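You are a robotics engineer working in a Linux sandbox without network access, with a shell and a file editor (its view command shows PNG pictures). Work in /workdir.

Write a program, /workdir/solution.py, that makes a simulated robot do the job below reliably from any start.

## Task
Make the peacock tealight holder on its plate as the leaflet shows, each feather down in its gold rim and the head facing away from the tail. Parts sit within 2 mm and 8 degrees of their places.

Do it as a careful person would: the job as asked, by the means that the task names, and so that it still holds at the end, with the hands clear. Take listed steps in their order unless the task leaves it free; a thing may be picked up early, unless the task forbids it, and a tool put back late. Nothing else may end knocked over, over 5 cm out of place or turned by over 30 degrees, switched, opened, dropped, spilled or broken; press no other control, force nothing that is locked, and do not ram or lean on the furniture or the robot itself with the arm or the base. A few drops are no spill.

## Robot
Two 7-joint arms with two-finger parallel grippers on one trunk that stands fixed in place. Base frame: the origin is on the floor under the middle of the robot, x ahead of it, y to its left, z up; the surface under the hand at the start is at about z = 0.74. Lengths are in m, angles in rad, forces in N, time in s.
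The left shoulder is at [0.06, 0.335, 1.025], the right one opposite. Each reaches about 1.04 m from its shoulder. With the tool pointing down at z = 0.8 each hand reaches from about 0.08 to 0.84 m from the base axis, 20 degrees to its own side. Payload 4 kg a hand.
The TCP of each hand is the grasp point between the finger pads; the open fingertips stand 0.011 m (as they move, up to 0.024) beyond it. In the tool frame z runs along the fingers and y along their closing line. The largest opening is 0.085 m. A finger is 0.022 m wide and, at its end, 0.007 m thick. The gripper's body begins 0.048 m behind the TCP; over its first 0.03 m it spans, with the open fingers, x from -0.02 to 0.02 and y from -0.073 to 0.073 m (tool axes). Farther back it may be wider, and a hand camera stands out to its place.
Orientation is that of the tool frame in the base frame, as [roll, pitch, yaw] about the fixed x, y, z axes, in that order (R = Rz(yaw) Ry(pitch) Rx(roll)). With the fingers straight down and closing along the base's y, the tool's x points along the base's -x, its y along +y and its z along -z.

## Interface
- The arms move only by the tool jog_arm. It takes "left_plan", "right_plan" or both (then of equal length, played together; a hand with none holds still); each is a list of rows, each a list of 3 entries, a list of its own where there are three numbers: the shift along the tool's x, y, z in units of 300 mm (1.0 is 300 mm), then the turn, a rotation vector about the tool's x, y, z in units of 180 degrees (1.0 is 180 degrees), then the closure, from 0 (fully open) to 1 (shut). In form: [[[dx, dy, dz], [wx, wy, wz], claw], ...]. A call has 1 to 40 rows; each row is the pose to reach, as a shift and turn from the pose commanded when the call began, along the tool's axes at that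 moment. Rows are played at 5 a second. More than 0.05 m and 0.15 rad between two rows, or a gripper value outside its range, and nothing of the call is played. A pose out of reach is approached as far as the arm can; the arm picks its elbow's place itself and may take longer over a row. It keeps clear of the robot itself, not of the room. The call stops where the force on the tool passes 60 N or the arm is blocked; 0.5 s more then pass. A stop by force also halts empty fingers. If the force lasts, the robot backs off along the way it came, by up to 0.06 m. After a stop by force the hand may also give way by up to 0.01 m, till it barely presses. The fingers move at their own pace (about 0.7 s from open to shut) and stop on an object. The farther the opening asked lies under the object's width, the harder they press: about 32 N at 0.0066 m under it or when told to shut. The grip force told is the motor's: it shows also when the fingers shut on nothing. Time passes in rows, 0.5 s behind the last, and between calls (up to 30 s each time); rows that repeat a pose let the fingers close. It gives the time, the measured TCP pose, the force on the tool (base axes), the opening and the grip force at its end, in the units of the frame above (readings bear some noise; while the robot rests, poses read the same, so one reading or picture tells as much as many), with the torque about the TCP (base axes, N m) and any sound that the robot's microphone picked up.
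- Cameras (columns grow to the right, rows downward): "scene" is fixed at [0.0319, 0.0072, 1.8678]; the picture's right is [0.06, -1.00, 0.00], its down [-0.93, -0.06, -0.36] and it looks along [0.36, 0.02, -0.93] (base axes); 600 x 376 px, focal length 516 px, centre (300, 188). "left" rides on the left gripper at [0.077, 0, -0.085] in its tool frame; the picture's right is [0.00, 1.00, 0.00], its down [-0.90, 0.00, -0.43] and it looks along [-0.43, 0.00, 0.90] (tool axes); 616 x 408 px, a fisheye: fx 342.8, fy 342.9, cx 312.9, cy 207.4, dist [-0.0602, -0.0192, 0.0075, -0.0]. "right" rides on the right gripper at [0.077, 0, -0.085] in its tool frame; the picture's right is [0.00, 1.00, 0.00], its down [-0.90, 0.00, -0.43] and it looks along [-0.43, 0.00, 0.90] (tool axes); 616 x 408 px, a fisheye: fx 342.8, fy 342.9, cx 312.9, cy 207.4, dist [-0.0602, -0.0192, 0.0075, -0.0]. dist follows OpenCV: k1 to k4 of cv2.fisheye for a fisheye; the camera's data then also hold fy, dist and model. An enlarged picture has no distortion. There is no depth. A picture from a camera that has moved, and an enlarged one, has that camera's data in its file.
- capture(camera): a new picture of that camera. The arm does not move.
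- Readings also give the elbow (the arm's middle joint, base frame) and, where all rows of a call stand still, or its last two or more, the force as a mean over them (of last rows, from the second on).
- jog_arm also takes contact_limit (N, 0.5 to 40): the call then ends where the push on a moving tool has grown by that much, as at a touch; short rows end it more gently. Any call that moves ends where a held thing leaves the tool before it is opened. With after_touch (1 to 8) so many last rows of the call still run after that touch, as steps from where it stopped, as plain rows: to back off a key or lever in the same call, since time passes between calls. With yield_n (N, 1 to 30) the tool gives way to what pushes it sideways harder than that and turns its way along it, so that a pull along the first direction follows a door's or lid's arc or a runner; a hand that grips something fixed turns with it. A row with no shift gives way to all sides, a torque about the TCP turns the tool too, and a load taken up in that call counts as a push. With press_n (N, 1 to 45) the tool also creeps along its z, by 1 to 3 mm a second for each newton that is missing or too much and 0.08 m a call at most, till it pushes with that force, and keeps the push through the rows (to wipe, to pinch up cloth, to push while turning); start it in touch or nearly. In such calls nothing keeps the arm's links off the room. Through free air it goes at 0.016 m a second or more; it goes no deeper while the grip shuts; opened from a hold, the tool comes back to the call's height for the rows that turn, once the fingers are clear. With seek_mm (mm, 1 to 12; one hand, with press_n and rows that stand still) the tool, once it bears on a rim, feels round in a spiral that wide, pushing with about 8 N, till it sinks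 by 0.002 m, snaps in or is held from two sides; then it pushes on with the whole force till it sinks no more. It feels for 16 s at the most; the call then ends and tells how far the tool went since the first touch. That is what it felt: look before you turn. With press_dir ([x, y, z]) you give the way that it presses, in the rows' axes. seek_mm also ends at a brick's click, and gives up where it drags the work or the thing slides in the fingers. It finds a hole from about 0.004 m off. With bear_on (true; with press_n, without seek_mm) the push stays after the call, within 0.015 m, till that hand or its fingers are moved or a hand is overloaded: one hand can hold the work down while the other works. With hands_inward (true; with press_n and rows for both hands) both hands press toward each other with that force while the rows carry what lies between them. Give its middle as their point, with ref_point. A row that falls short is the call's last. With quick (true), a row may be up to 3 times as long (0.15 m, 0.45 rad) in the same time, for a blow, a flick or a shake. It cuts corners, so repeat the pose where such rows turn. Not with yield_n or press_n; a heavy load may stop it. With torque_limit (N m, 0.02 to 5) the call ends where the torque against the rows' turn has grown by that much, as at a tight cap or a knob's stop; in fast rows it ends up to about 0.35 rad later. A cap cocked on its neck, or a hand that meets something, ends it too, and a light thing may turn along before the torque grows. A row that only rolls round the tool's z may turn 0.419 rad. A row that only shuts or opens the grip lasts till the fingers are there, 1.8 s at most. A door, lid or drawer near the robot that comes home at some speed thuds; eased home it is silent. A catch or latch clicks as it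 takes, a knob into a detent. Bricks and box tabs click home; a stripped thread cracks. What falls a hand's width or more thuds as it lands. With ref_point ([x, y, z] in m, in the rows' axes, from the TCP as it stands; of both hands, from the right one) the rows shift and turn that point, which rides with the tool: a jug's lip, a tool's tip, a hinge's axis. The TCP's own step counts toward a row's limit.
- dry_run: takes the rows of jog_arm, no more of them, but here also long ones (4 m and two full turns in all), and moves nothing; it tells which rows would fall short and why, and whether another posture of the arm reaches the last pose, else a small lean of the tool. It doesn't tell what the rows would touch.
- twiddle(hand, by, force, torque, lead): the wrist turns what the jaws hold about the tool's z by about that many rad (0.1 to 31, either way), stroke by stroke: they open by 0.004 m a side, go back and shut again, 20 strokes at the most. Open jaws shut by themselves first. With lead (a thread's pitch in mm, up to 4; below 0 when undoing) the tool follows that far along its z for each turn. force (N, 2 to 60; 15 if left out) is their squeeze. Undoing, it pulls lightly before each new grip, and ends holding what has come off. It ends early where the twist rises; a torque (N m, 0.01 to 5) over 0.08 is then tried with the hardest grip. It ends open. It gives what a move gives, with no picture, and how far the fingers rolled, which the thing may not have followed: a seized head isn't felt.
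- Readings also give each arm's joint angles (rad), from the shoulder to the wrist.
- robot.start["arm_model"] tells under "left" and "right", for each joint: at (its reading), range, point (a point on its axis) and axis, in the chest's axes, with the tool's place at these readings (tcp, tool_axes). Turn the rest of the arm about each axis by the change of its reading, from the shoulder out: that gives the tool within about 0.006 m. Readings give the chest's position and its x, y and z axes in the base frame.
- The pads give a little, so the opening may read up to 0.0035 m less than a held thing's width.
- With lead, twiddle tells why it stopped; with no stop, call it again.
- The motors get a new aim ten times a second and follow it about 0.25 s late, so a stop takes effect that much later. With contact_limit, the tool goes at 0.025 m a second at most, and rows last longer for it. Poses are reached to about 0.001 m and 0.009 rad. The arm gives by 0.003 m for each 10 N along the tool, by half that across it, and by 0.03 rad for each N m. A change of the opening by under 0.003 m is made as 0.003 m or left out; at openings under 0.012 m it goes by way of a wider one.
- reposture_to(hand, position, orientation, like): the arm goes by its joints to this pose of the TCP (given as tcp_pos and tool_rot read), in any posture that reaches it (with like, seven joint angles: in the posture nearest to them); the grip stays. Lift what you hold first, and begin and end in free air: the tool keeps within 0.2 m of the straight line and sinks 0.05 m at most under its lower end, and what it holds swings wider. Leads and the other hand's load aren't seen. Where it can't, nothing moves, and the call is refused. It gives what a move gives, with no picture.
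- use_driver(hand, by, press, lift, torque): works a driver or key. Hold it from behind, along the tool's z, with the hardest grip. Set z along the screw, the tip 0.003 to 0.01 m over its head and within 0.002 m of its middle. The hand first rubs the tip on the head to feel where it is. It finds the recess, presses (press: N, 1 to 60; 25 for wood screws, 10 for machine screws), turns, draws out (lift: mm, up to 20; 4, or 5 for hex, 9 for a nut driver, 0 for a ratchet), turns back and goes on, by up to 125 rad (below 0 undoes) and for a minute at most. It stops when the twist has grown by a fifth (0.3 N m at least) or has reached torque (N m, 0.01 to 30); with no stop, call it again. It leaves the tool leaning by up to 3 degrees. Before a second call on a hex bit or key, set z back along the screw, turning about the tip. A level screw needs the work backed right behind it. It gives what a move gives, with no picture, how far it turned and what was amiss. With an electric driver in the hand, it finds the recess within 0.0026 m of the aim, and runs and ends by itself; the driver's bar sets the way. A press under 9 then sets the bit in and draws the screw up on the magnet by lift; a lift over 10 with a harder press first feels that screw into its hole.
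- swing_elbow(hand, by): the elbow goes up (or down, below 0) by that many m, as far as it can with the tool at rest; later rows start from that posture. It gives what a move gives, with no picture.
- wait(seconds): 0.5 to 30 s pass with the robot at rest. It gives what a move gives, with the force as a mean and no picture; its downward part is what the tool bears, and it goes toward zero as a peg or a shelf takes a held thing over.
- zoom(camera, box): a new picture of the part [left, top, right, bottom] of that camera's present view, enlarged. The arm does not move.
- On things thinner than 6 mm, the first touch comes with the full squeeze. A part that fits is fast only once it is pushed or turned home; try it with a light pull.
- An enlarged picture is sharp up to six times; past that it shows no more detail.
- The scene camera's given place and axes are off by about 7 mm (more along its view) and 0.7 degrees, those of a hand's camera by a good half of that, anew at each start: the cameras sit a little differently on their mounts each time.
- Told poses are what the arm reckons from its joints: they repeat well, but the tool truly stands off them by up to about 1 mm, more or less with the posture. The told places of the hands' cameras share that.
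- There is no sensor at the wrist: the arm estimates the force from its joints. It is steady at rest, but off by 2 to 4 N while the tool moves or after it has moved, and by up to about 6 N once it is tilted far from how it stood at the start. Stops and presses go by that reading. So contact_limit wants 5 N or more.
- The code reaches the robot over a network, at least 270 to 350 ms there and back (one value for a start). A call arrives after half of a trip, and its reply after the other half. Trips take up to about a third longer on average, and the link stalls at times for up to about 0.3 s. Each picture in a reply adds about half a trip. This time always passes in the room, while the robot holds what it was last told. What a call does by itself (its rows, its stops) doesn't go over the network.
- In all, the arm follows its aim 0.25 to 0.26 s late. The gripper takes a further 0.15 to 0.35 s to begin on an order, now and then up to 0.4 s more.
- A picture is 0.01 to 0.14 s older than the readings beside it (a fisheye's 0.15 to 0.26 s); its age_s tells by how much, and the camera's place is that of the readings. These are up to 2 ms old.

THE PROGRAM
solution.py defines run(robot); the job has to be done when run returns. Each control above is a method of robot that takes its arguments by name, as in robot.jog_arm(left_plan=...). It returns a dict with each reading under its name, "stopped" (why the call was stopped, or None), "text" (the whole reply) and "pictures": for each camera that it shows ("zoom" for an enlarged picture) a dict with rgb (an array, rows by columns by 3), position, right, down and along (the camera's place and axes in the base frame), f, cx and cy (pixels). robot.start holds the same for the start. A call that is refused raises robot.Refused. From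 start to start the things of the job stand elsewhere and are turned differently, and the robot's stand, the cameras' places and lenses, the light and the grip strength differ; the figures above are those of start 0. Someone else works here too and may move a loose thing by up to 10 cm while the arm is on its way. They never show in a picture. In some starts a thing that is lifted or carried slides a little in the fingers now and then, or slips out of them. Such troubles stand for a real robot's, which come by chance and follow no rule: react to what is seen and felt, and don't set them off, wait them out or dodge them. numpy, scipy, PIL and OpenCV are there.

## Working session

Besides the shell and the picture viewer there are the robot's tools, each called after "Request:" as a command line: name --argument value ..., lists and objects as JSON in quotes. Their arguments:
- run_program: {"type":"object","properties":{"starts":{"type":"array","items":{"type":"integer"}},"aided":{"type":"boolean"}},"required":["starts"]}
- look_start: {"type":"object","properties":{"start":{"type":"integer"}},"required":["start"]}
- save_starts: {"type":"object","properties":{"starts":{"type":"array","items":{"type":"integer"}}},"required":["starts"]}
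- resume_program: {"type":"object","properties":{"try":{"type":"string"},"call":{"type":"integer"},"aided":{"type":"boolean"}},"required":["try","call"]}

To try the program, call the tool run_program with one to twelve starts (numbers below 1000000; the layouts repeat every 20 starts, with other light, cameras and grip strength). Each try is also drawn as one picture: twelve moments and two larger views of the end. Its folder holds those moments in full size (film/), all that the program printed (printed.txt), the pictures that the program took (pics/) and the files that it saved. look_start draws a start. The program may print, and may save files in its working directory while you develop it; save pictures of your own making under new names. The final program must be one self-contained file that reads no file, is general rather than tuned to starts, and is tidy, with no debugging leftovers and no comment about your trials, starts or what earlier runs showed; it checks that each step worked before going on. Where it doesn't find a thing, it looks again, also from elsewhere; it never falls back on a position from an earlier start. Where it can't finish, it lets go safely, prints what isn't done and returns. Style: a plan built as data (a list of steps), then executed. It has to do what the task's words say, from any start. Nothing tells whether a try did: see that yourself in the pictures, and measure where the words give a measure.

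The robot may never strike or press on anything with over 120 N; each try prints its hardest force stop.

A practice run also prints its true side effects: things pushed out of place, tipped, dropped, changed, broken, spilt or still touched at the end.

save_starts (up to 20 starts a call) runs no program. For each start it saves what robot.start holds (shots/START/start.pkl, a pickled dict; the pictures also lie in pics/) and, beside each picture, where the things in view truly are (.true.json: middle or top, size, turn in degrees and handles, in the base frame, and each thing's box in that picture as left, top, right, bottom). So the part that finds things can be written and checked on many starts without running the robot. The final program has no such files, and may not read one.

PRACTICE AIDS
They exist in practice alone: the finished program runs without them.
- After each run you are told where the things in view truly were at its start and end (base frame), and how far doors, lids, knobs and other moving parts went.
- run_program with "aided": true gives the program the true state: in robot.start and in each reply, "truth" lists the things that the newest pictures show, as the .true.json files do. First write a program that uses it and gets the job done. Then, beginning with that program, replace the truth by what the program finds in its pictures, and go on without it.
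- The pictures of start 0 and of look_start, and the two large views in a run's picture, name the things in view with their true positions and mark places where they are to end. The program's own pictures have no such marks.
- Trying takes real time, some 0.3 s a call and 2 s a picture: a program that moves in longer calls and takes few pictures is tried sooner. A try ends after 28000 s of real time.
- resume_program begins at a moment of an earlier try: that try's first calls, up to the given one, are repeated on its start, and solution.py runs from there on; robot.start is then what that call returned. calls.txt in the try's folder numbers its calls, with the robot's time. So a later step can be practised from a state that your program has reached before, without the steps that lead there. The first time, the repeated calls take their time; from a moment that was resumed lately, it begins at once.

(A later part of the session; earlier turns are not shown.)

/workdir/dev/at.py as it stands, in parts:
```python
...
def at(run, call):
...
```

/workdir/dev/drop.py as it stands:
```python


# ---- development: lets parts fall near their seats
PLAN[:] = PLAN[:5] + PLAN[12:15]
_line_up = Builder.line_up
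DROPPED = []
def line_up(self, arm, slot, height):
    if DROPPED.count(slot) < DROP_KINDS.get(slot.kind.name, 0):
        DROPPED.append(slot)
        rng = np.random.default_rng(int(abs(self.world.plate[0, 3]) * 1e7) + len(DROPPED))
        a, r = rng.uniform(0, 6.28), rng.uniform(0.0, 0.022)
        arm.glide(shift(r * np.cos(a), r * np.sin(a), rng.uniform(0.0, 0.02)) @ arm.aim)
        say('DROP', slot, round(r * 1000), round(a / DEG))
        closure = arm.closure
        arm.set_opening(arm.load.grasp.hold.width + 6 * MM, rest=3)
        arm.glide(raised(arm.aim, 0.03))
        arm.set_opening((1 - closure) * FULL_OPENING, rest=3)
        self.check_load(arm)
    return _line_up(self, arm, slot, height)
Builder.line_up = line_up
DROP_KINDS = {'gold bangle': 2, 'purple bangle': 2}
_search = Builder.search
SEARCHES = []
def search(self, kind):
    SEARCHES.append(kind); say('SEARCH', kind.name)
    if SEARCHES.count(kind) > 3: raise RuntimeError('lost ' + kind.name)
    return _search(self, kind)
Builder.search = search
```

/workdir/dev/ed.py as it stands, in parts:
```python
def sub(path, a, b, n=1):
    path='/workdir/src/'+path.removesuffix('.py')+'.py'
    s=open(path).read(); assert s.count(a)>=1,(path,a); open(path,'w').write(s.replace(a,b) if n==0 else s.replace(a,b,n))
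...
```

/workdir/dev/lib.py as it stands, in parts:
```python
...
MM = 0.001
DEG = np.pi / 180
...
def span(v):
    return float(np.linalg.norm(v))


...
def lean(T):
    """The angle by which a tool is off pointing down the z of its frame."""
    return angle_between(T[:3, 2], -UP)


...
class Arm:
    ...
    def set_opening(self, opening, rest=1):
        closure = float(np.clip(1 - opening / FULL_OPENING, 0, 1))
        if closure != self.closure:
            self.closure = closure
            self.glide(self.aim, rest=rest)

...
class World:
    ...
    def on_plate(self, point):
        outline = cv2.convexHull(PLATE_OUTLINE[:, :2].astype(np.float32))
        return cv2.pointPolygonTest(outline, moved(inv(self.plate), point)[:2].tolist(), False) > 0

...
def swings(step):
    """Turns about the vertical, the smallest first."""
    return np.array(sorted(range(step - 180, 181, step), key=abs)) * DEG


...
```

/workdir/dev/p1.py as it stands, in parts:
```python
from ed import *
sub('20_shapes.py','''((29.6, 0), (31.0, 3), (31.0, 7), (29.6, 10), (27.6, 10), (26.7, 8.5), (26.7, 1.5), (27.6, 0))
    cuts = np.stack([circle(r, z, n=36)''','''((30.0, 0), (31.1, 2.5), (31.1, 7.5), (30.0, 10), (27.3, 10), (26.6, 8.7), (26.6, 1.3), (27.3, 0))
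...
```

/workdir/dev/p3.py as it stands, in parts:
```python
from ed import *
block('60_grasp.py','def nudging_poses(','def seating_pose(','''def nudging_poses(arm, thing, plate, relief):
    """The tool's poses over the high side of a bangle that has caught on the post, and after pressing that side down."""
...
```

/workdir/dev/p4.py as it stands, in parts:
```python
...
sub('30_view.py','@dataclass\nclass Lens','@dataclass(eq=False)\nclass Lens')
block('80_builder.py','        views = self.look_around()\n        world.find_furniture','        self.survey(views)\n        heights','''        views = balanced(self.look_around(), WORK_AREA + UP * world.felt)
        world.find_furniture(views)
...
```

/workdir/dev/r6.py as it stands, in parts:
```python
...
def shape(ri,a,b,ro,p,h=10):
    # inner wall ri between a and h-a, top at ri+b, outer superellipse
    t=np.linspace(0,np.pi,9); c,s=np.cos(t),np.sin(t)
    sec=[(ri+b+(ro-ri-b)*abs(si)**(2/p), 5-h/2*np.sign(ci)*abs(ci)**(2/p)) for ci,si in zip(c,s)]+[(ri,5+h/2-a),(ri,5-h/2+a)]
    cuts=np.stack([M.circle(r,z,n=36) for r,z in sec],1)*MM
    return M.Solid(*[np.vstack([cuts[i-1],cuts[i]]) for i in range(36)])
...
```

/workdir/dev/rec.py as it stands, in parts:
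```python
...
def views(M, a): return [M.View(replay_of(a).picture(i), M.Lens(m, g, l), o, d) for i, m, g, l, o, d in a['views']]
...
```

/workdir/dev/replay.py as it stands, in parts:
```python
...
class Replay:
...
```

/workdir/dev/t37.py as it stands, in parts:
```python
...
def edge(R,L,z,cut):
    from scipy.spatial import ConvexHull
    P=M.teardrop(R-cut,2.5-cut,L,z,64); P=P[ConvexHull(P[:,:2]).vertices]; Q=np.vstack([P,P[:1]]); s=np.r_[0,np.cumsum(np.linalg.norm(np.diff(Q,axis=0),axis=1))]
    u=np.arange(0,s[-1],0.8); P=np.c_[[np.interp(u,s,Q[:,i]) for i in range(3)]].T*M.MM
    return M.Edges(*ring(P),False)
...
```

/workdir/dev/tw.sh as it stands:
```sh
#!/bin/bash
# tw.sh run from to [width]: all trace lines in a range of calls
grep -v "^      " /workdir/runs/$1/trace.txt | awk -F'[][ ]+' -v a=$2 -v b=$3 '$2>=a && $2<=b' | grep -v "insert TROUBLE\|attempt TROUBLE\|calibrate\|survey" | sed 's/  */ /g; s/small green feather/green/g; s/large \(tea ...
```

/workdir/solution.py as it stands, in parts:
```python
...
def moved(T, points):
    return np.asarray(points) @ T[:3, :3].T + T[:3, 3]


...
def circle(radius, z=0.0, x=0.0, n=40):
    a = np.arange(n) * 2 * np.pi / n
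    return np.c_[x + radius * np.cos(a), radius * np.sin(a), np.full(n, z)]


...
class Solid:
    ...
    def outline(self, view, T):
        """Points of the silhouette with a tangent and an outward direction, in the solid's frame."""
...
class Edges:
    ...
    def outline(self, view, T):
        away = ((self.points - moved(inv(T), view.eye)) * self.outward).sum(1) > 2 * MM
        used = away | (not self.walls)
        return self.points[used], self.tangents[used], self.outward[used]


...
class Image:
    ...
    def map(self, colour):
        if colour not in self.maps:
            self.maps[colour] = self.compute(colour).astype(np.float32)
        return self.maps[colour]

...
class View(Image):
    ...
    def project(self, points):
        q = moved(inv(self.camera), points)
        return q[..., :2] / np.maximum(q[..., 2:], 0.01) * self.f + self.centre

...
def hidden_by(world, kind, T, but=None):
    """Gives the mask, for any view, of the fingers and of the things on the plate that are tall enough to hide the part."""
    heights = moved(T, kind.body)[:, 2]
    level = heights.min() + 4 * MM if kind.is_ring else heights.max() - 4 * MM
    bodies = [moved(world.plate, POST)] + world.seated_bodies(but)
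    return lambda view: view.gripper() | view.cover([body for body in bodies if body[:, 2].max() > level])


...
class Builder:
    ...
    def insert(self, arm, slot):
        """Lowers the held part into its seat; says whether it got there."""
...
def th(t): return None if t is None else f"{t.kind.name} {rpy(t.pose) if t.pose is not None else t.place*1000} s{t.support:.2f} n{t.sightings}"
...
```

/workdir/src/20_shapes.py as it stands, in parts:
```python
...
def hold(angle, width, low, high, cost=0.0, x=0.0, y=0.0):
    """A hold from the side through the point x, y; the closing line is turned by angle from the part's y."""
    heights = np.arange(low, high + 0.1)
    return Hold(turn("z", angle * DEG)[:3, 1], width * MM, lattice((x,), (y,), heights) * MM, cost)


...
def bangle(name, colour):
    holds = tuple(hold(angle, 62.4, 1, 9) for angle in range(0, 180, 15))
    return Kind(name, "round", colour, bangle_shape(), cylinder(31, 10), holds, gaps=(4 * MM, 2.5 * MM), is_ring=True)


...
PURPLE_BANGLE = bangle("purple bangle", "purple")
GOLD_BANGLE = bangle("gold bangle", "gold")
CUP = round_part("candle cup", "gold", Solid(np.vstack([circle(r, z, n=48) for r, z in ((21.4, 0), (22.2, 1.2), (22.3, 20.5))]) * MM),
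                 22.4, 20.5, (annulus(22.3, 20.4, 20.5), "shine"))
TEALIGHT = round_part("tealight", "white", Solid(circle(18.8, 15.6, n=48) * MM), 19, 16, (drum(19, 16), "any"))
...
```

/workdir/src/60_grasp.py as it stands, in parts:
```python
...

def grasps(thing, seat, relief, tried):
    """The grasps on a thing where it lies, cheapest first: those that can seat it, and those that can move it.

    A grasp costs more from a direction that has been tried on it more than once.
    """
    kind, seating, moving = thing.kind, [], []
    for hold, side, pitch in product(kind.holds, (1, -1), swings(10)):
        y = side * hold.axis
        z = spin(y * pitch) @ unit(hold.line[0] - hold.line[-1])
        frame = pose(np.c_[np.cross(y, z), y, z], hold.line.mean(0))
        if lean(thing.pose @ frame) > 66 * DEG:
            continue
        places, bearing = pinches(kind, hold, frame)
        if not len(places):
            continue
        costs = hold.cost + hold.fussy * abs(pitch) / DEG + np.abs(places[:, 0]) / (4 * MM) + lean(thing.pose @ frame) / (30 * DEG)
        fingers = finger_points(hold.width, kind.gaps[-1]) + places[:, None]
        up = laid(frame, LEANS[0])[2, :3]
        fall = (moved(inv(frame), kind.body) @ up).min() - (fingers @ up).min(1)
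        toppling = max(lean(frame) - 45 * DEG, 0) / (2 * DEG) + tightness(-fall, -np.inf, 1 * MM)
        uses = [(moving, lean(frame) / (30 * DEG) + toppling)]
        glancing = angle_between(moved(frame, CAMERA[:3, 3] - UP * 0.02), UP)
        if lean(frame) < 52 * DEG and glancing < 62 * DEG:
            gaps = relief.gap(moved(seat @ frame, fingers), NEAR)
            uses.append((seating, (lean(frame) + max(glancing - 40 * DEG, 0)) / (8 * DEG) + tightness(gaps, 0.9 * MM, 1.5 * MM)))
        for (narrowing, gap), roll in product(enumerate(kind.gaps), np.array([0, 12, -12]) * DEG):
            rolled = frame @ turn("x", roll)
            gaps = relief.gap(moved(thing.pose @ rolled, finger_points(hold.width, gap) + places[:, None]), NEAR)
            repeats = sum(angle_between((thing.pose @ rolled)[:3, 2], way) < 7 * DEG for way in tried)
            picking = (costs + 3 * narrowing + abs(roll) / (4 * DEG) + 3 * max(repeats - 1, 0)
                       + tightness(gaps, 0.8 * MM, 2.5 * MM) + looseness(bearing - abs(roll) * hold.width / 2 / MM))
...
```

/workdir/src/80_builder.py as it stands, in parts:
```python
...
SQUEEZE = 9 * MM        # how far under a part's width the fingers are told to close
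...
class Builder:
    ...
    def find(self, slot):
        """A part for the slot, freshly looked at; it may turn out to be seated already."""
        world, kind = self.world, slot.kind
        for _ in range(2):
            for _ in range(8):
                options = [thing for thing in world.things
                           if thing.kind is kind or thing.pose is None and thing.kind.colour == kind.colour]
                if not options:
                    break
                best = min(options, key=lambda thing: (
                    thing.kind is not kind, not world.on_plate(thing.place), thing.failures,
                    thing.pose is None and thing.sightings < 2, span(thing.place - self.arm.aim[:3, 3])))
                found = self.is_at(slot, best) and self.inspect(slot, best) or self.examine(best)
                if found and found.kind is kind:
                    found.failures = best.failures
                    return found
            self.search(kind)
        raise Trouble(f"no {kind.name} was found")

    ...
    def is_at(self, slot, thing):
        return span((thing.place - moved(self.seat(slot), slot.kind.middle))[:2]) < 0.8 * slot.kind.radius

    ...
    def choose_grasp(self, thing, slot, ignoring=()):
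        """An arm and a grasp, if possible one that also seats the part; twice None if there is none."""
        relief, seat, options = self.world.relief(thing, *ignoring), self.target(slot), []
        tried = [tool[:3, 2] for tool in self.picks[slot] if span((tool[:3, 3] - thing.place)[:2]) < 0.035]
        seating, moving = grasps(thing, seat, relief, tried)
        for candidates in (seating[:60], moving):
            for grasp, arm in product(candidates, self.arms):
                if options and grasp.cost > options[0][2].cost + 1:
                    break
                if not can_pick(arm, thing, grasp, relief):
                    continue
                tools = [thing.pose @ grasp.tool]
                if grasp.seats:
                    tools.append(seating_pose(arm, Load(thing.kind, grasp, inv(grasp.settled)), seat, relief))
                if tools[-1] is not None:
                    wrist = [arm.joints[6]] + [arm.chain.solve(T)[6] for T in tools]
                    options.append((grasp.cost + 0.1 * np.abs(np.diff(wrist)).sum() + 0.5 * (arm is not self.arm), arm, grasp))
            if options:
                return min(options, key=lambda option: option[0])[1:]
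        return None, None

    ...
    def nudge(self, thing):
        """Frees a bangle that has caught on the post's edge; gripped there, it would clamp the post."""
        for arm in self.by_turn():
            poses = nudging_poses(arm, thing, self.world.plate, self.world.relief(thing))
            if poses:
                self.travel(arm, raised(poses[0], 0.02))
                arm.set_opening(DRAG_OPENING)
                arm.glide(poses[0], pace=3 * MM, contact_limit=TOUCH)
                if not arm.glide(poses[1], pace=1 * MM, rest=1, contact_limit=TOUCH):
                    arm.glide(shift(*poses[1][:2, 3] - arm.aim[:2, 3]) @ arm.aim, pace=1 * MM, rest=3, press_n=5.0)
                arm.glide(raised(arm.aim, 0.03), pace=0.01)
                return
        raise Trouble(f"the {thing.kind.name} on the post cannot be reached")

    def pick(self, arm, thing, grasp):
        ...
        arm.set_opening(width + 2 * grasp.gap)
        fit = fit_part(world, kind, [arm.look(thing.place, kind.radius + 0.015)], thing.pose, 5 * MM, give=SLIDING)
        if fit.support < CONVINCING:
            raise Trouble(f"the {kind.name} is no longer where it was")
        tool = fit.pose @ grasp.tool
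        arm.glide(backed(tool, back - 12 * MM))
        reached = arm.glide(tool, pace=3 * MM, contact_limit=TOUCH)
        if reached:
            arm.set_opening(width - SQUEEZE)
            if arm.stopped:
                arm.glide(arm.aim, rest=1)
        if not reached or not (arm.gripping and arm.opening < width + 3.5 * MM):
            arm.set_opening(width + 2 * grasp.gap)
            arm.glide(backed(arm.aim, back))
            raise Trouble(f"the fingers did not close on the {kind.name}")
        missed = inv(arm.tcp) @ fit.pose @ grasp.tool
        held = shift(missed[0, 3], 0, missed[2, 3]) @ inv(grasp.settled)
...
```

```bash
cd /workdir; cat dev/w10.py; cat dev/trace.py; ls runs | tail -5; python dev/w10.py $(ls -d runs/035* | xargs -n1 basename) 2>&1 | cut -c1-170 | head -90
```

```text
import sys,re
from replay import *
np.set_printoptions(precision=0,suppress=True,linewidth=200)
for run in sys.argv[1:]:
    L=Replay(run).log; print('==',run)
    def tr(i,word):
        ts=L[i][2].get('truth') or []; ts=ts['things'] if isinstance(ts,dict) else ts
        return [t for t in ts if word in t['name']]
    def state(i):
        while isinstance(L[i][2],str) or not tr(i,'plate'): i-=1
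        p=tr(i,'plate')[0]; a=np.radians(p['yaw']+90); post=np.array(p['centre'])-0.0175*np.array([np.cos(a),np.sin(a),0])
        bs=[b for b in tr(i,'bangle') if np.linalg.norm((b['centre']-post)[:2])<0.09 and (b['tilt']>3 or np.linalg.norm((b['centre']-post)[:2])>0.004)]
        return f"post {post[:2]*1e3} {p['yaw']:.0f} "+' '.join(f"off{np.linalg.norm((b['centre']-post)[:2])*1e3:.0f} z{b['centre'][2]*1e3:.0f} t{b['tilt']}" for b in bs)
    lines=open(f'/workdir/runs/{run}/trace.txt').read().split('\n'); on=False
    for l in lines:
        if 'DROP' in l: on=True
        if not on or not l.startswith('['): continue
        c=int(l[1:5]); b=l[14:]
        if re.match('DROP|choose_grasp (l|r)|pick|nudge|attempt TROUBLE',b) and 'pick TROUBLE' not in b:
            b=re.sub(r'\s+',' ',b); b=re.sub(r'choose_grasp|purple |gold |bangle |number |on the post|attempt |the ','',b)
            print(c,b[:78],'|',state(min(c,len(L))-1))


# ---- development tracing (not part of the program)
import pickle, time, traceback, functools
np.set_printoptions(suppress=True, linewidth=220, precision=1)
LOG, LINES, CLOCK = [], [], [0.0]
def rpy(T): return np.r_[T[:3,3]*1000,np.degrees(Rotation.from_matrix(T[:3,:3]).as_euler('xyz'))]
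def say(*a): LINES.append(f"[{len(LOG):4d} {CLOCK[0]:6.0f}] "+' '.join(str(x) for x in a))
class Recorder:
    def __init__(s, robot): s.robot, s.start, s.Refused = robot, robot.start, robot.Refused
    def __getattr__(s, name):
        def call(**k):
            try: r = getattr(s.robot, name)(**k)
            except s.robot.Refused as e:
                LOG.append((name, k, str(e))); say('REFUSED', name, e); raise
            q = dict(r); q['pictures'] = {c: {a: b for a, b in p.items() if a != 'rgb'} for c, p in r.get('pictures', {}).items()}
            LOG.append((name, k, q)); CLOCK[0] = r.get('time', CLOCK[0])
            if r.get('stopped'): say('STOPPED', name, r['stopped'])
            return r
        return call
def wrap(owner, name, show):
    f = owner[name] if isinstance(owner, dict) else getattr(owner, name)
    @functools.wraps(f)
    def g(*a, **k):
        t0 = time.process_time()
        try: r = f(*a, **k)
        except Trouble as e:
            say(name, 'TROUBLE', e); raise
        try: m = show(r, *a, **k)
        except Exception as e: m = f'(trace error {e!r})'
        if m is not None: say(name, m, '(%.1fs)' % (time.process_time()-t0) if time.process_time()-t0 > 3 else '')
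        return r
    if isinstance(owner, dict): owner[name] = g
    else: setattr(owner, name, g)
def th(t): return None if t is None else f"{t.kind.name} {rpy(t.pose) if t.pose is not None else t.place*1000} s{t.support:.2f} n{t.sightings}"
def gr(g): return f"w{g.hold.width*1000:.0f} gap{g.gap*1000:.1f} lean{lean(g.settled)/DEG:.0f} cost{g.cost:.1f} {rpy(g.tool)}"
G = globals()
_align = align
LAST = []
def align(*a, **k):
    f = _align(*a, **k); LAST.append((a[3], f)); del LAST[:-6]; return f
def lastfit(i): s, f = LAST[i]; return f"s{f.support:.2f}/{f.expected} d{rpy(inv(s)@f.pose)}"
wrap(Builder, 'survey', lambda r, b, v: f"plate {rpy(b.world.plate)} mat {rpy(b.world.mat)} leaflet {rpy(b.world.leaflet)} grey {[a.lens.grey for a in b.arms]}\n" + '\n'.join('      '+th(t) for t in b.world.things))
wrap(G, 'calibrate', lambda r, lens, *a: f"{rpy(r[0])} misfit {r[1]:.1f} mount {untwist(lens.mount)*1000}")
wrap(Builder, 'examine', lambda r, b, t: f"{b.arm.side} {th(t)} -> {th(r)} " + (f"mid {r.place*1000} "+truth(r.place) if r else ''))
wrap(Builder, 'choose_grasp', lambda r, b, t, s, **k: f"{'IGNORING ' if k else ''}{r[0].side} {'seat' if r[1].seats else 'move'} {gr(r[1])} tool {rpy(t.pose@r[1].tool)}" if r[0] else 'none')
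wrap(Builder, 'drag', lambda r, b, t: th(t))
wrap(Builder, 'pick', lambda r, b, a, t, g: f"opening {a.opening*1000:.1f} F {a.squeeze} load {rpy(inv(a.load.pose))}")
def truth(p, T=np.eye(4)):
    r = LOG[-1][2] if LOG and not isinstance(LOG[-1][2], str) else {}
    ts = r.get('truth'); ts = ts.get('things') if isinstance(ts, dict) else ts
    if not ts: return ''
    t = min(ts, key=lambda t: span(np.array(t['centre'])-p)+('plate' in t['name']))
    return f"TRUE {t['name'][:12]} {moved(inv(T),t['centre'])*1000} yaw{t['yaw']-heading(T[:3,0])/DEG:.0f} tilt{t['tilt']}"
def ml(r, l, v, *a, **k):
    m = moved(r.pose, l.kind.middle)
    return f"s{r.support:.2f} d{(m-moved(l.taken,l.kind.middle))[:2]*1000} yaw{untwist(inv(l.taken)@r.pose)[5]/DEG:.1f} mid {m*1000} " + truth(moved(v.tool, m), v.tool)
wrap(G, 'measure_load', ml)
wrap(Builder, 'track_plate', lambda r, b, *a, **k: f"{r} {lastfit(-1)}")
def lu(r, b, a, s, h): return f"{r} off {rpy(inv(b.target(s))@a.tcp@a.load.pose)} aim-tcp {(a.aim-a.tcp)[:3,3]*1000}"
wrap(Builder, 'line_up', lu)
wrap(Builder, 'insert', lambda r, b, a, s: f"{r} off {rpy(inv(b.target(s))@a.tcp@a.load.pose)} force {a.force}")
wrap(Builder, 'topple', lambda r, b, t: f"{r} {th(t)}")
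wrap(Builder, 'nudge', lambda r, b, t: th(t))
wrap(Builder, 'inspect', lambda r, b, s, t=None: f"{s}: {s in b.world.seated} " + (str(rpy(inv(b.world.plate@s.seat)@r.pose)) if r else 'NONE') + ' ' + ' '.join('%.2f' % f.support for _, f in LAST) + ' ' + truth(moved(b.seat(s), s.kind.middle), b.seat(s)))
wrap(Builder, 'clear_seat', lambda r, b, s, t: r or None)
wrap(Builder, 'lay_down', lambda r, b, a: th(b.world.things[-1]))
wrap(Builder, 'refind_plate', lambda r, b, a: rpy(b.world.plate))
wrap(Builder, 'review', lambda r, b: len(b.world.seated))
wrap(Builder, 'attempt', lambda r, b, s: f"==== {s} {s in b.world.seated}")
wrap(G, 'route', lambda r, a, g, rel: f"{a.side} {len(r)} legs" if len(r) > 3 else None)
_run = run
def run(robot):
    t0 = time.time()
    try: _run(Recorder(robot))
    except Exception:
        say(traceback.format_exc()); print(traceback.format_exc()[-1500:])
    finally:
        print('calls', len(LOG), 'sim', round(CLOCK[0]), 'cpu', round(time.process_time()), 'real', round(time.time()-t0))
        if 'REPLAY' not in G:
            st = dict(robot.start); st.pop('pictures', None)
            pickle.dump(dict(start=st, log=LOG), open('log.pkl', 'wb'))
            open('trace.txt', 'w').write('\n'.join(LINES)+'\n')
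034_start166
035_start157
035_start163
035_start164
035_start167
== 035_start157
248 DROP 1  1 308 | post [ 446. -125.] -90 
251 TROUBLE slipped out of fingers | post [ 446. -125.] -90 off6 z790 t35
256  left seat w62 gap4.0 lean0 cost-1.5 [ 0. 0. 18.3 180. 0. -60. ] tool [ 447.2  | post [ 446. -125.] -90 off6 z790 t35
265 pick opening 54.1 F 8.3 load [ 0.9 0.1 20.7 -180. 0. -60. ]  | post [ 443. -121.] -95 off4 z838 t31
267 TROUBLE slipped out of fingers | post [ 443. -119.] -95 off65 z776 t170
284  left seat w62 gap4.0 lean0 cost-2.4 [ 0. 0. 18.3 -180. 0. -105. ] tool [ 471. | post [ 443. -119.] -95 off65 z776 t170
294 pick opening 54.4 F 3.0 load [ -0. -0.2 18.4 -180. 0. -105. ]  | post [ 448. -120.] -93 off69 z816 t167
296 DROP 1  14 354 | post [ 448. -120.] -93 off10 z843 t172
299 TROUBLE slipped out of fingers | post [ 448. -120.] -93 off16 z788 t136
304  right seat w62 gap4.0 lean0 cost-1.2 [ 0. 0. 18.3 180. 0. 120. ] tool [ 470.5 | post [ 448. -120.] -93 off16 z788 t136
317 TROUBLE slipped out of fingers | post [ 447. -120.] -93 off13 z788 t133
322  right seat w62 gap4.0 lean0 cost-1.1 [ 0. 0. 18.3 180. 0. 135. ] tool [ 465.3 | post [ 447. -120.] -93 off13 z788 t133
332 TROUBLE slipped out of fingers | post [ 446. -119.] -93 off73 z768 t0
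347  right seat w62 gap4.0 lean0 cost-1.8 [ 0. 0. 21.3 180. 0. -150. ] tool [ 445. | post [ 446. -119.] -93 off73 z768 t0
356 pick opening 54.4 F 3.2 load [ -0.1 -0.1 22.4 180. -0. -150. ]  | post [ 446. -119.] -93 off73 z768 t0
391 nudge [ 445.6 -119.3 784.1 -17.5 -13. 1.3] s0.93 n2  | post [ 446. -119.] -93 off74 z768 t0
397  left move w62 gap4.0 lean0 cost-1.8 [ 0. 0. 21.3 180. 0. -60. ] tool [391.2 - | post [ 446. -119.] -93 off74 z768 t0
402  left seat w62 gap4.0 lean0 cost-1.8 [ 0. 0. 21.3 180. 0. -60. ] tool [ 446.6  | post [ 446. -119.] -93 off74 z768 t0
411 pick opening 58.9 F 22.9 load [ -0.2 0.3 21.6 180. 0. -60. ]  | post [ 446. -119.] -92 off73 z822 t2
465  left seat w62 gap4.0 lean0 cost-2.5 [ 0. 0. 18.3 -180. 0. -90. ] tool [447.4  | post [447.  80.] -91 off73 z778 t3
474 pick opening 57.6 F 21.3 load [ -0. -0.1 20.4 -180. 0. -90. ]  | post [447.  81.] -91 off73 z847 t3
477 TROUBLE has moved in fingers | post [ 446. -118.] -91 off73 z834 t5
525  left seat w62 gap4.0 lean0 cost-2.7 [ 0. 0. 18.3 -180. 0. -90. ] tool [ 347.8 | post [348.  30.] -90 off73 z768 t0
534 pick opening 57.9 F 24.9 load [ -0. -0.3 20.3 -180. 0. -90. ]  | post [348.  31.] -89 off73 z838 t1
537 TROUBLE has moved in fingers | post [ 446. -117.] -89 off73 z838 t1
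580  left seat w62 gap4.0 lean0 cost-2.5 [ 0. 0. 18.3 -180. 0. -90. ] tool [ 487.1 | post [488.  70.] -87 off73 z772 t4 off1 z774 t4
589 pick opening 57.6 F 21.5 load [ -0. -1. 20.5 -180. 0. -90. ]  | post [488.  71.] -87 off72 z843 t3 off1 z844 t4
592 TROUBLE has moved in fingers | post [ 446. -118.] -87 off73 z836 t4
625  left seat w62 gap4.0 lean0 cost-2.5 [ 0. 0. 18.3 -180. 0. -90. ] tool [ 345.9 | post [ 346. -260.] -87 off72 z769 t7 off1 z778 t7
629 TROUBLE is no longer where it was | post [ 346. -260.] -87 off72 z769 t7 off1 z778 t7
643  left seat w62 gap4.0 lean0 cost-2.5 [ 0. 0. 18.3 180. 0. 0. ] tool [ 285.9 -2 | post [ 346. -260.] -87 off72 z769 t7 off1 z778 t7
650 TROUBLE fingers did not close on bangle | post [ 346. -260.] -87 off72 z769 t7 off2 z778 t7
668  left seat w62 gap4.0 lean0 cost-2.5 [ 0. 0. 18.3 180. 0. -15. ] tool [ 287.1  | post [ 346. -260.] -87 off72 z769 t7 off2 z778 t7
674 TROUBLE fingers did not close on bangle | post [ 346. -260.] -87 off72 z769 t7 off2 z778 t7
681  left seat w62 gap4.0 lean0 cost-2.5 [ 0. 0. 18.3 180. 0. 0. ] tool [ 346.6 -2 | post [ 346. -260.] -87 off72 z769 t7 off2 z778 t7
690 pick opening 59.2 F 31.7 load [ -0. 0. 19.3 180. 0. 0. ]  | post [ 347. -260.] -87 off72 z840 t6 off0 z849 t7
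702 TROUBLE plate was lost from sight | post [435. 121.] -173 off73 z991 t8
750  left seat w62 gap4.0 lean0 cost-2.6 [ 0. 0. 18.3 -180. 0. -120. ] tool [ 488. | post [ 488. -140.] -174 off73 z768 t0
759 pick opening 58.2 F 22.8 load [ -0. -0.1 20.5 -180. 0. -120. ]  | post [ 488. -140.] -174 off73 z837 t1
762 TROUBLE has moved in fingers | post [492.  65.] -173 off74 z841 t3
== 035_start163
237 DROP 1  21 285 | post [496. -75.] -90 off19 z837 t2
240 TROUBLE slipped out of fingers | post [496. -75.] -90 off20 z787 t45
245  right seat w62 gap4.0 lean0 cost-1.2 [ 0. 0. 18.3 180. 0. 120. ] tool [ 501.4 | post [496. -75.] -90 off20 z787 t45
254 pick opening 54.3 F 2.7 load [ -0.1 0.1 19.2 180. 0. 120. ]  | post [494. -75.] -90 off19 z824 t50
258 DROP 1  8 240 | post [494. -75.] -90 off6 z845 t5
261 TROUBLE slipped out of fingers | post [494. -75.] -90 off13 z788 t45
266  left seat w62 gap4.0 lean0 cost-1.2 [ 0. 0. 18.3 180. 0. 180. ] tool [ 472. - | post [494. -75.] -90 off13 z788 t45
278 TROUBLE slipped out of fingers | post [490. -72.] -90 off13 z788 t47
283  left seat w62 gap4.0 lean0 cost-1.1 [ 0. 0. 18.3 -180. 0. -165. ] tool [ 470. | post [490. -72.] -90 off13 z788 t47
287 TROUBLE is no longer where it was | post [490. -72.] -90 off13 z788 t47
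294  right seat w62 gap4.0 lean0 cost-1.4 [ 0. 0. 18.3 180. 0. 15. ] tool [ 489.4  | post [490. -72.] -90 off13 z788 t47
300 TROUBLE is no longer where it was | post [490. -72.] -90 off13 z788 t47
306  left seat w62 gap4.0 lean10 cost-0.2 [ 2.2 0.6 18.1 -180. -10. -165. ] tool [ | post [490. -72.] -90 off13 z788 t47
318 TROUBLE slipped out of fingers | post [484. -71.] -87 off15 z788 t46
323  right seat w62 gap4.0 lean0 cost-1.2 [ 0. 0. 18.3 180. 0. 60. ] tool [ 474.9  | post [484. -71.] -87 off15 z788 t46
335 TROUBLE slipped out of fingers | post [480. -76.] -86 off12 z788 t48
340  right seat w62 gap4.0 lean0 cost-1.1 [ 0. 0. 18.3 180. 0. -45. ] tool [ 489.  | post [480. -76.] -86 off12 z788 t48
344 TROUBLE is no longer where it was | post [480. -76.] -86 off12 z788 t48
350  right seat w62 gap4.0 lean0 cost-1.1 [ 0. 0. 18.3 180. 0. -75. ] tool [489.3  | post [480. -76.] -86 off12 z788 t48
354 TROUBLE is no longer where it was | post [480. -76.] -86 off12 z788 t48
361  right seat w62 gap4.0 lean10 cost-0.2 [ 0. 2.3 18.1 180. -10. -90. ] tool [48 | post [480. -76.] -86 off12 z788 t48
366 TROUBLE is no longer where it was | post [480. -76.] -86 off12 z788 t48
372  right seat w62 gap4.0 lean0 cost-0.9 [ 0. 0. 20.3 -180. 0. -90. ] tool [481.9 | post [480. -76.] -86 off12 z788 t48
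376 TROUBLE is no longer where it was | post [480. -76.] -86 off12 z788 t48
382  right seat w62 gap4.0 lean10 cost-0.2 [ 0. 2.3 18.1 180. -10. -90. ] tool [48 | post [480. -76.] -86 off12 z788 t48
391 pick opening 54.9 F 6.7 load [ 0. 2.5 19.4 180. -10. -90. ]  | post [477. -74.] -86 off15 z844 t50
394 TROUBLE right arm was stopped on its way: stopped (right hand): held thing lef | post [477. -74.] -86 off21 z787 t43
399  right seat w62 gap4.0 lean0 cost-1.2 [ 0. 0. 18.3 -180. 0. -90. ] tool [ 465. | post [477. -74.] -86 off21 z787 t43
403 TROUBLE is no longer where it was | post [477. -74.] -86 off21 z787 t43
414  right seat w62 gap4.0 lean10 cost-0.3 [ 0.6 2.2 18.1 -180. -10. -105. ] tool  | post [477. -74.] -86 off21 z787 t43
423 pick opening 54.9 F 2.4 load [ 0.8 2.9 19.6 -180. -10. -105. ]  | post [477. -74.] -86 off20 z821 t47
428 TROUBLE has moved in fingers | post [477. -74.] -86 off1 z841 t4
440  right seat w62 gap4.0 lean0 cost-1.8 [ 0. 0. 21.3 -180. 0. -105. ] tool [ 467 | post [477. -74.] -86 
448 pick opening 54.9 F 2.8 load [ 0.2 0. 22.4 -180. 0. -105. ]  | post [477. -74.] -86 
466  right seat w62 gap4.0 lean0 cost-1.8 [ 0. 0. 21.3 -180. 0. 165. ] tool [ 373. | post [477. -74.] -86 
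474 pick opening 54.3 F 2.5 load [ 0.1 -0.1 21.2 180. -0. 165. ]  | post [477. -74.] -86 
477 DROP 2  12 28 | post [477. -74.] -86 off13 z837 t0
480 TROUBLE slipped out of fingers | post [477. -74.] -86 off15 z788 t46
485  left seat w62 gap4.0 lean0 cost-1.2 [ 0. 0. 18.3 -180. 0. -135. ] tool [ 494. | post [477. -74.] -86 off15 z788 t46
495 pick opening 54.1 F 2.4 load [ -0.5 -0.5 20.5 -180. 0. -135. ]  | post [478. -76.] -86 off14 z842 t44
498 DROP 2  21 199 | post [478. -76.] -86 off23 z829 t4
501 TROUBLE slipped out of fingers | post [478. -76.] -86 off25 z787 t41
511  left seat w62 gap4.0 lean0 cost-1.3 [ 0. 0. 18.3 180. 0. 15. ] tool [ 445.9 - | post [478. -76.] -86 off25 z787 t41
520 pick opening 54.3 F 1.7 load [ -0.1 -0. 18.9 180. 0. 15. ]  | post [478. -76.] -86 off22 z822 t47
525 TROUBLE has moved in fingers | post [478. -76.] -86 off2 z839 t6
537  left seat w62 gap4.0 lean0 cost-1.8 [ 0. 0. 21.3 180. 0. 30. ] tool [ 470.5 1 | post [478. -76.] -86 
545 pick opening 54.9 F 2.8 load [ 0. -0. 22.2 -180. -0. 30. ]  | post [478. -76.] -86 
565  right seat w62 gap4.0 lean0 cost-1.8 [ 0. 0. 21.3 180. 0. 90. ] tool [ 494.7  | post [478. -76.] -86 
```

```bash
cd /workdir/dev; cat ed.py at.py; cat > /tmp/e1.py <<'EOF'
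from ed import *
sub('20_shapes.py', '''GOLD_BANGLE = bangle("gold bangle", "gold")
''', '''GOLD_BANGLE = bangle("gold bangle", "gold")
BANGLE_WALL = tuple(hold(angle, 7, 1, 9, x=-27.6 * np.sin(angle * DEG), y=27.6 * np.cos(angle * DEG)) for angle in range(0, 360, 15))
''')
sub('60_grasp.py', 'def grasps(thing, seat, relief, tried):', 'def grasps(thing, holds, seat, relief, tried):')
sub('60_grasp.py', 'product(kind.holds, (1, -1), swings(10))', 'product(holds, (1, -1), swings(10))')
sub('60_grasp.py', 'if lean(frame) < 52 * DEG and glancing < 62 * DEG:', 'if holds is kind.holds and lean(frame) < 52 * DEG and glancing < 62 * DEG:')
sub('80_builder.py', '''        seating, moving = grasps(thing, seat, relief, tried)
''', '''        hooked = thing.kind.is_ring and span((thing.place - self.world.plate[:3, 3])[:2]) < thing.kind.radius
        holds = BANGLE_WALL if hooked else thing.kind.holds     # squeezed as a whole, it would clamp the post
        seating, moving = grasps(thing, holds, seat, relief, tried)
''')
sub('80_builder.py', 'arm.set_opening(width - SQUEEZE)', 'arm.set_opening(max(width - SQUEEZE, 1.5 * MM))')
sub('80_builder.py', 'thing.kind is not kind, not world.on_plate(thing.place), thing.failures,', 'thing.kind is not kind, not self.is_at(slot, thing), not world.on_plate(thing.place), thing.failures,')
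sub('80_builder.py', '''"""Frees a bangle that has caught on the post's edge; gripped there, it would clamp the post."""''', '''"""Presses down a bangle that has caught on the post's edge."""''')
EOF
PYTHONPATH=. python /tmp/e1.py; cd ..; ./build.sh dev/trace.py dev/drop.py; grep -n "def choose_grasp" -A32 src/80_builder.py; cat src/35_fit.py | sed -n 1,110p
```

```text
def sub(path, a, b, n=1):
    path='/workdir/src/'+path.removesuffix('.py')+'.py'
    s=open(path).read(); assert s.count(a)>=1,(path,a); open(path,'w').write(s.replace(a,b) if n==0 else s.replace(a,b,n))
def block(path, start, end, new):
    """replace from the line starting with `start` up to (not incl.) `end` (None: end of file)"""
    path='/workdir/src/'+path.removesuffix('.py')+'.py'
    s=open(path).read(); i=s.index(start); j=len(s) if end is None else s.index(end,i+len(start)); open(path,'w').write(s[:i]+new+s[j:])
"""from at import *: M, B = at(run, call): the run's own program replayed up to a call"""
import sys, importlib.util; sys.path.insert(0,'/workdir/dev')
from replay import *
np.set_printoptions(precision=1,suppress=True,linewidth=200)
def at(run, call):
    spec = importlib.util.spec_from_file_location('old', f'/workdir/runs/{run}/solution.py'); M = importlib.util.module_from_spec(spec); sys.modules['old']=M; spec.loader.exec_module(M); M.REPLAY = True
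    R = Replay(run, call); B = []
    init = M.Builder.__init__
    def keep(s, r): init(s, r); B.append(s)
    M.Builder.__init__ = keep
    try: M.run(R)
    except End as e: print('replay:', e)
    return M, B[0], R
if __name__ == '__main__':
    M, B, R = at(sys.argv[1], int(sys.argv[2]))
    for t in B.world.things: print(M.th(t))
268:    def choose_grasp(self, thing, slot, ignoring=()):
269-        """An arm and a grasp, if possible one that also seats the part; twice None if there is none."""
270-        relief, seat, options = self.world.relief(thing, *ignoring), self.target(slot), []
271-        tried = [tool[:3, 2] for tool in self.picks[slot] if span((tool[:3, 3] - thing.place)[:2]) < 0.035]
272-        hooked = thing.kind.is_ring and span((thing.place - self.world.plate[:3, 3])[:2]) < thing.kind.radius
273-        holds = BANGLE_WALL if hooked else thing.kind.holds     # squeezed as a whole, it would clamp the post
274-        seating, moving = grasps(thing, holds, seat, relief, tried)
275-        for candidates in (seating[:60], moving):
276-            for grasp, arm in product(candidates, self.arms):
277-                if options and grasp.cost > options[0][2].cost + 1:
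278-                    break
279-                if not can_pick(arm, thing, grasp, relief):
280-                    continue
281-                tools = [thing.pose @ grasp.tool]
282-                if grasp.seats:
283-                    tools.append(seating_pose(arm, Load(thing.kind, grasp, inv(grasp.settled)), seat, relief))
284-                if tools[-1] is not None:
285-                    wrist = [arm.joints[6]] + [arm.chain.solve(T)[6] for T in tools]
286-                    options.append((grasp.cost + 0.1 * np.abs(np.diff(wrist)).sum() + 0.5 * (arm is not self.arm), arm, grasp))
287-            if options:
288-                return min(options, key=lambda option: option[0])[1:]
289-        return None, None
290-
291-    def clear_seat(self, slot, thing):
292-        """Lays aside a loose part that keeps the hand from seating this one; says whether anything seemed to."""
293-        world, seat = self.world, self.seat(slot)[:3, 3]
294-        near = [other for other in world.things if other is not thing and other.kind in PARTS
295-                and span((other.place - seat)[:2]) < 0.08 + other.kind.radius
296-                and world.body_of(other)[:, 2].max() > world.plate[2, 3] + RIM_TOP]
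297-        grasp = near and self.choose_grasp(thing, slot, ignoring=near)[1]
298-        if not (grasp and grasp.seats):
299-            return False
300-        other = self.examine(min(near, key=lambda other: span((other.place - seat)[:2]) - other.kind.radius))
# ---------------------------------------------------------------- fitting shapes to pictures

FREE = (0.05, 0.05, 0.05, 1.0, 1.0, 1.0)
SLIDING = (0.02, 0.02, 1e-5, 1e-4, 1e-4, 0.2)


@dataclass
class Fit:
    pose: np.ndarray
    support: float = 0.0        # the share of the expected outline that was found
    expected: int = 0           # how many of its points should have been in view
    information: np.ndarray = None


def find_edges(view, colour, pixels, normals, reach, exact):
    """How far along each normal, in pixels, the colour ends (or any colour changes most), and how sharply.

    With exact, the edge is then set on the steepest change of the picture itself.
    """
    step = 0.75
    width = int(np.clip(reach / 3, 2, 1.4 * MM / view.cell + 2) / step)
    count = int(reach / step) + width + 4
    offsets = np.arange(-count, count + 1) * step
    lines = (pixels[:, None] + normals[:, None] * offsets[:, None]).astype(np.float32)

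    def profile(layer):
        return cv2.remap(layer, lines, None, cv2.INTER_LINEAR, borderMode=cv2.BORDER_REPLICATE)

    def peak(values, width):
        sums = np.cumsum(values, 1)
        drop = (2 * sums[:, width:-width] - sums[:, :-2 * width] - sums[:, 2 * width:]) / width
        drop = np.linalg.norm(drop, axis=2) if drop.ndim > 2 else drop
        at = offsets[width:-width] + step / 2
        best = (drop * np.exp(-0.6 * (at / reach) ** 2) * (np.abs(at) <= reach))[:, 1:-1].argmax(1) + 1
        before, top, after = (drop[np.arange(len(drop)), best + k] for k in (-1, 0, 1))
        return at[best] + step * np.clip((before - after) / np.minimum(2 * (before - 2 * top + after), -1e-6), -1, 1), top

    found, sharpness = peak(profile(view.map(colour)), width)
    if exact:
        rgb = profile(view.rgb)
        inside, outside = (rgb[:, np.abs(offsets - side * 2.5) < 1.6].mean(1) for side in (-1, 1))
        found = peak((rgb * unit(inside - outside)[:, None]).sum(2), 2)[0]
    return found, sharpness


def stiffness_of(give, axes):
    """The spring that holds a pose, from how far it may give along and about the axes."""
    both = np.kron(np.eye(2), axes)
    return both @ np.diag(1 / np.square(give)) @ both.T


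def settle(points, normals, levels, T, start, stiffness, slack):
    """Moves T so that its points come onto their planes (normal . x = level); outliers are ignored."""
    for _ in range(5):
        gaps = (moved(T, points) * normals).sum(1) - levels
        local = normals @ T[:3, :3]
        jacobian = np.c_[local, np.cross(points, local)]
        weights = 1 / (1 + (gaps / slack) ** 2) ** 1.5 / (2 * slack) ** 2
        information = (jacobian.T * weights) @ jacobian
        pull = (jacobian.T * weights) @ gaps + stiffness @ untwist(inv(start) @ T)
        T = T @ twist(-np.linalg.solve(information + stiffness, pull))
    return T, (moved(T, points) * normals).sum(1) - levels, information


def align(model, colour, views, start, reach, give=FREE, blind=None, exact=True, axes=np.eye(3)):
    """Fits a model's outline to the edges in the views, searching within reach of the pose start.

    give is how far the pose may stray along and about the axes; blind(view) masks what is hidden.
    """
    stiffness = stiffness_of(give, start[:3, :3].T @ axes)
    T, finest = start, max(0.4 * MM, 2 * max(view.cell for view in views))
    masks = [blind(view) if blind else None for view in views]
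    reaches = [reach] + list(np.geomspace(reach, finest, max(int(np.log(reach / finest) / 0.45), 0) + 2)) + [finest]
    for stage, reach in enumerate(reaches):
        points, normals, levels, expected = [], [], [], 0
        for view, mask in zip(views, masks):
            outline = model.outline(view, T)
            pixels, across = view.across(T, *outline)
            shown = view.contains(pixels, 5) & (True if mask is None else ~sample(mask, pixels))
            if not shown.any():
                continue
            pixels, across = pixels[shown], across[shown]
            offsets, sharpness = find_edges(view, colour, pixels, across, reach / view.cell,
                                            exact and stage >= len(reaches) - 2)
            edge, clear = pixels + across * offsets[:, None], sharpness > 0.12
            planes = unit(np.cross(view.rays(edge), view.rays(edge + across[:, ::-1] * (1, -1))))[clear]
            points.append(outline[0][shown][clear])
            normals.append(planes)
            levels.append(planes @ view.eye)
            expected += len(pixels)
        if sum(map(len, points)) < 15:
            return Fit(start, 0.0, expected)
        T, gaps, information = settle(np.vstack(points), np.vstack(normals), np.concatenate(levels),
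                                      T, start, stiffness, 0.4 * reach)
    return Fit(T, (np.abs(gaps) < 0.75 * finest).sum() / expected, expected, information)


def best_of(fits):
    return max(fits, key=lambda fit: fit.support)


def orientations(form):
    """Rotations spread over all that look different for this form of part."""
    count = 600 if form == "round" else 200
    z = 1 - 2 * np.arange(count) / count
    around = np.arange(count) * 2.39996
    ups = np.c_[np.sqrt(1 - z ** 2) * np.cos(around), np.sqrt(1 - z ** 2) * np.sin(around), z]
    tilts = [rotation_onto(UP, up) for up in ups if form == "head" or up[2] > -0.05]
    yaws = [0.0] if form == "round" else np.arange(0, 360, 15) * DEG
    return np.array([tilt @ spin(UP * yaw) for tilt in tilts for yaw in yaws], np.float32)
```

```bash
cd /workdir/dev; ./tw.sh 035_start163 278 380 210 | grep -v "track_plate\|route" | cut -c1-230 | head -50
```

```text
[ 278 614] pick TROUBLE the purple bangle slipped out of the fingers
[ 283 624] tp True s0.95/564 d[-3.5 4.7 -0.6 -0. 0. 0.9] 
[ 283 624] inspect purple bangle number 1 on the post: False [ -8.3 -4.7 21.8 30. -39.1 -14.3] 0.27 0.27 0.27 0.27 0.27 0.16 TRUE purple silk [-10.2 -6.8 24.4] yaw7 tilt47 
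[ 283 624] choose_grasp left seat w62 gap4.0 lean0 cost-1.1 [ 0. 0. 18.3 -180. 0. -165. ] tool [ 470. -83.4 797.7 162.5 45.2 -175.3] 
[ 287 634] pick TROUBLE the purple bangle is no longer where it was
[ 294 646] tp True s0.97/537 d[-0.2 0.2 -0.5 -0. 0. 0. ] 
[ 294 646] inspect purple bangle number 1 on the post: False [-11.8 -5.7 21.8 7.8 37.1 11.7] 0.57 0.59 0.31 0.32 0.32 0.19 TRUE purple silk [-10.1 -7. 24.4] yaw7 tilt47 
[ 294 646] choose_grasp right seat w62 gap4.0 lean0 cost-1.4 [ 0. 0. 18.3 180. 0. 15. ] tool [ 489.4 -77.8 799.8 -161.7 33.7 30.1] 
[ 300 667] pick TROUBLE the purple bangle is no longer where it was
[ 306 677] tp True s0.79/540 d[ 0.6 -2.5 -0.8 -0. -0. -0.2] 
[ 306 677] inspect purple bangle number 1 on the post: False [ -8. -4.1 21.7 18.7 -43.6 1.4] 0.68 0.52 0.70 0.72 0.72 0.09 TRUE purple silk [-10.7 -4.6 24.4] yaw7 tilt47 
[ 306 677] choose_grasp left seat w62 gap4.0 lean10 cost-0.2 [ 2.2 0.6 18.1 -180. -10. -165. ] tool [ 472.6 -84. 799.4 176.7 36.6 -156.6] 
[ 316 705] ml s0.59 d[0. 0.2] yaw0.0 mid [ 0.1 0.2 14.3] TRUE purple silk [-1.4 -0.2 13.9] yaw158 tilt52 
[ 317 708] STOPPED jog_arm stopped in row 6 (left hand): the held thing left the tool; the commanded pose is now the measured one
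[ 318 710] pick TROUBLE the purple bangle slipped out of the fingers
[ 323 718] tp True s0.94/619 d[-7.8 3.5 -0.3 -0. 0. 2.7] 
[ 323 718] inspect purple bangle number 1 on the post: False [ -4.2 -10.5 21.6 44.5 -14.9 -7.6] 0.96 0.28 0.24 0.28 0.26 0.17 TRUE purple silk [ -4.6 -13.9 24.4] yaw-14 tilt46 
[ 323 718] choose_grasp right seat w62 gap4.0 lean0 cost-1.2 [ 0. 0. 18.3 180. 0. 60. ] tool [ 474.9 -94.1 797.8 -170.5 -45.6 57.5] 
[ 333 744] ml s0.44 d[-0.1 -0.1] yaw0.0 mid [-0.1 -0.1 14.1] TRUE purple silk [ 1.5 0. 14.2] yaw-71 tilt50 
[ 334 748] STOPPED jog_arm stopped in row 6 (right hand): the held thing left the tool; the commanded pose is now the measured one
[ 335 749] pick TROUBLE the purple bangle slipped out of the fingers
[ 340 760] tp True s0.85/627 d[-3.8 -7.1 -0.8 0. -0. 0.3] 
[ 340 760] inspect purple bangle number 1 on the post: False [ 3.3 -7.6 21.8 42.3 25.2 -3.1] 0.85 0.86 0.86 0.86 0.85 0.12 TRUE purple silk [ 5. -9.1 24.4] yaw-11 tilt48 
[ 340 760] choose_grasp right seat w62 gap4.0 lean0 cost-1.1 [ 0. 0. 18.3 180. 0. -45. ] tool [ 489. -97.9 797.6 -169. 47. -49.9] 
[ 344 770] pick TROUBLE the purple bangle is no longer where it was
[ 350 781] tp True s0.96/568 d[-0.1 0.3 -1. -0. -0. 0. ] 
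[ 350 781] inspect purple bangle number 1 on the post: False [ 3.6 -8.4 21.8 46. 18.7 5.1] 0.40 0.24 0.24 0.24 0.50 0.12 TRUE purple silk [ 5.1 -9.4 24.4] yaw-11 tilt48 
[ 350 781] choose_grasp right seat w62 gap4.0 lean0 cost-1.1 [ 0. 0. 18.3 180. 0. -75. ] tool [489.3 -98.5 797.4 168.5 47.8 -79.7] 
[ 354 791] pick TROUBLE the purple bangle is no longer where it was
[ 361 802] tp True s0.94/507 d[-0.3 -0.1 -0.4 -0. 0. 0. ] 
[ 361 802] inspect purple bangle number 1 on the post: False [ 3.5 -8.1 21.7 46.8 13.1 10.1] 0.96 0.63 0.30 0.31 0.30 0.16 TRUE purple silk [ 5.4 -9.3 24.4] yaw-11 tilt48 
[ 361 802] choose_grasp right seat w62 gap4.0 lean10 cost-0.2 [ 0. 2.3 18.1 180. -10. -90. ] tool [488.8 -96.5 799. 163.8 35.7 -86.2] 
[ 366 813] pick TROUBLE the purple bangle is no longer where it was
[ 372 823] tp True s0.72/474 d[-0.1 0.3 -0.7 -0. 0. 0. ] 
[ 372 823] inspect purple bangle number 1 on the post: False [ 3.4 -11.8 8.5 -36.8 2.6 5.9] 0.48 0.49 0.39 0.36 0.34 0.16 TRUE purple silk [ 5.5 -9.7 24.4] yaw-11 tilt48 
[ 372 823] choose_grasp right seat w62 gap4.0 lean0 cost-0.9 [ 0. 0. 20.3 -180. 0. -90. ] tool [481.9 -77.1 788.3 176.7 -36.8 -78.8] 
[ 376 833] pick TROUBLE the purple bangle is no longer where it was
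```

```bash
cd /workdir/dev; cat > /tmp/a.py <<'EOF'
from at import *
import cv2
M,B,R=at('035_start163',340)
thing=[t for t in B.world.things if t.kind.is_ring and t.pose is not None and B.world.on_plate(t.place)][0]
print(M.th(thing))
M,B,R=at('035_start163',250)
EOF
cat > /tmp/a.py <<'EOF'
import sys, importlib.util; sys.path.insert(0,'/workdir/dev')
from replay import *
import cv2
run='035_start163'
spec = importlib.util.spec_from_file_location('old', f'/workdir/runs/{run}/solution.py'); M = importlib.util.module_from_spec(spec); sys.modules['old']=M; spec.loader.exec_module(M); M.REPLAY = True
fp=M.fit_part; out=[]
R=Replay(run,367)
def fit_part(world,kind,views,start,reach,but=None,**o):
    f=fp(world,kind,views,start,reach,but,**o)
    if kind.is_ring and reach==5*M.MM and len(M.LOG)>280:
        v=views[0]; img=np.clip(v.raw,0,255).astype(np.uint8).copy()
        m=M.hidden_by(world,kind,start)(v); img[m]=img[m]//2+np.array([0,60,0],np.uint8)
        for T,c in ((start,(255,255,0)),(f.pose,(0,255,255))):
            for p in v.project(M.moved(T,kind.shape.outline(v,T)[0])): cv2.circle(img,(int(p[0]),int(p[1])),1,c,-1)
        cv2.putText(img,f'{len(M.LOG)} s{f.support:.2f}/{f.expected}',(5,20),0,0.7,(255,255,255),2)
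        out.append(cv2.resize(np.vstack([img,np.dstack([(v.map(kind.colour)*255).astype(np.uint8)]*3)]),(400,800)))
    return f
M.fit_part=fit_part
try: M.run(R)
except End as e: print(e)
cv2.imwrite('/tmp/o.png',np.hstack([out[0]]+out[-3:])[...,::-1])
EOF
time python /tmp/a.py 2>&1 | tail -3
```

```text
purple bangle number 1 on the post: the purple bangle is no longer where it was
calls 367 sim 815 cpu 58 real 57
end
real	0m58.389s
user	0m57.874s
sys	0m0.427s
```

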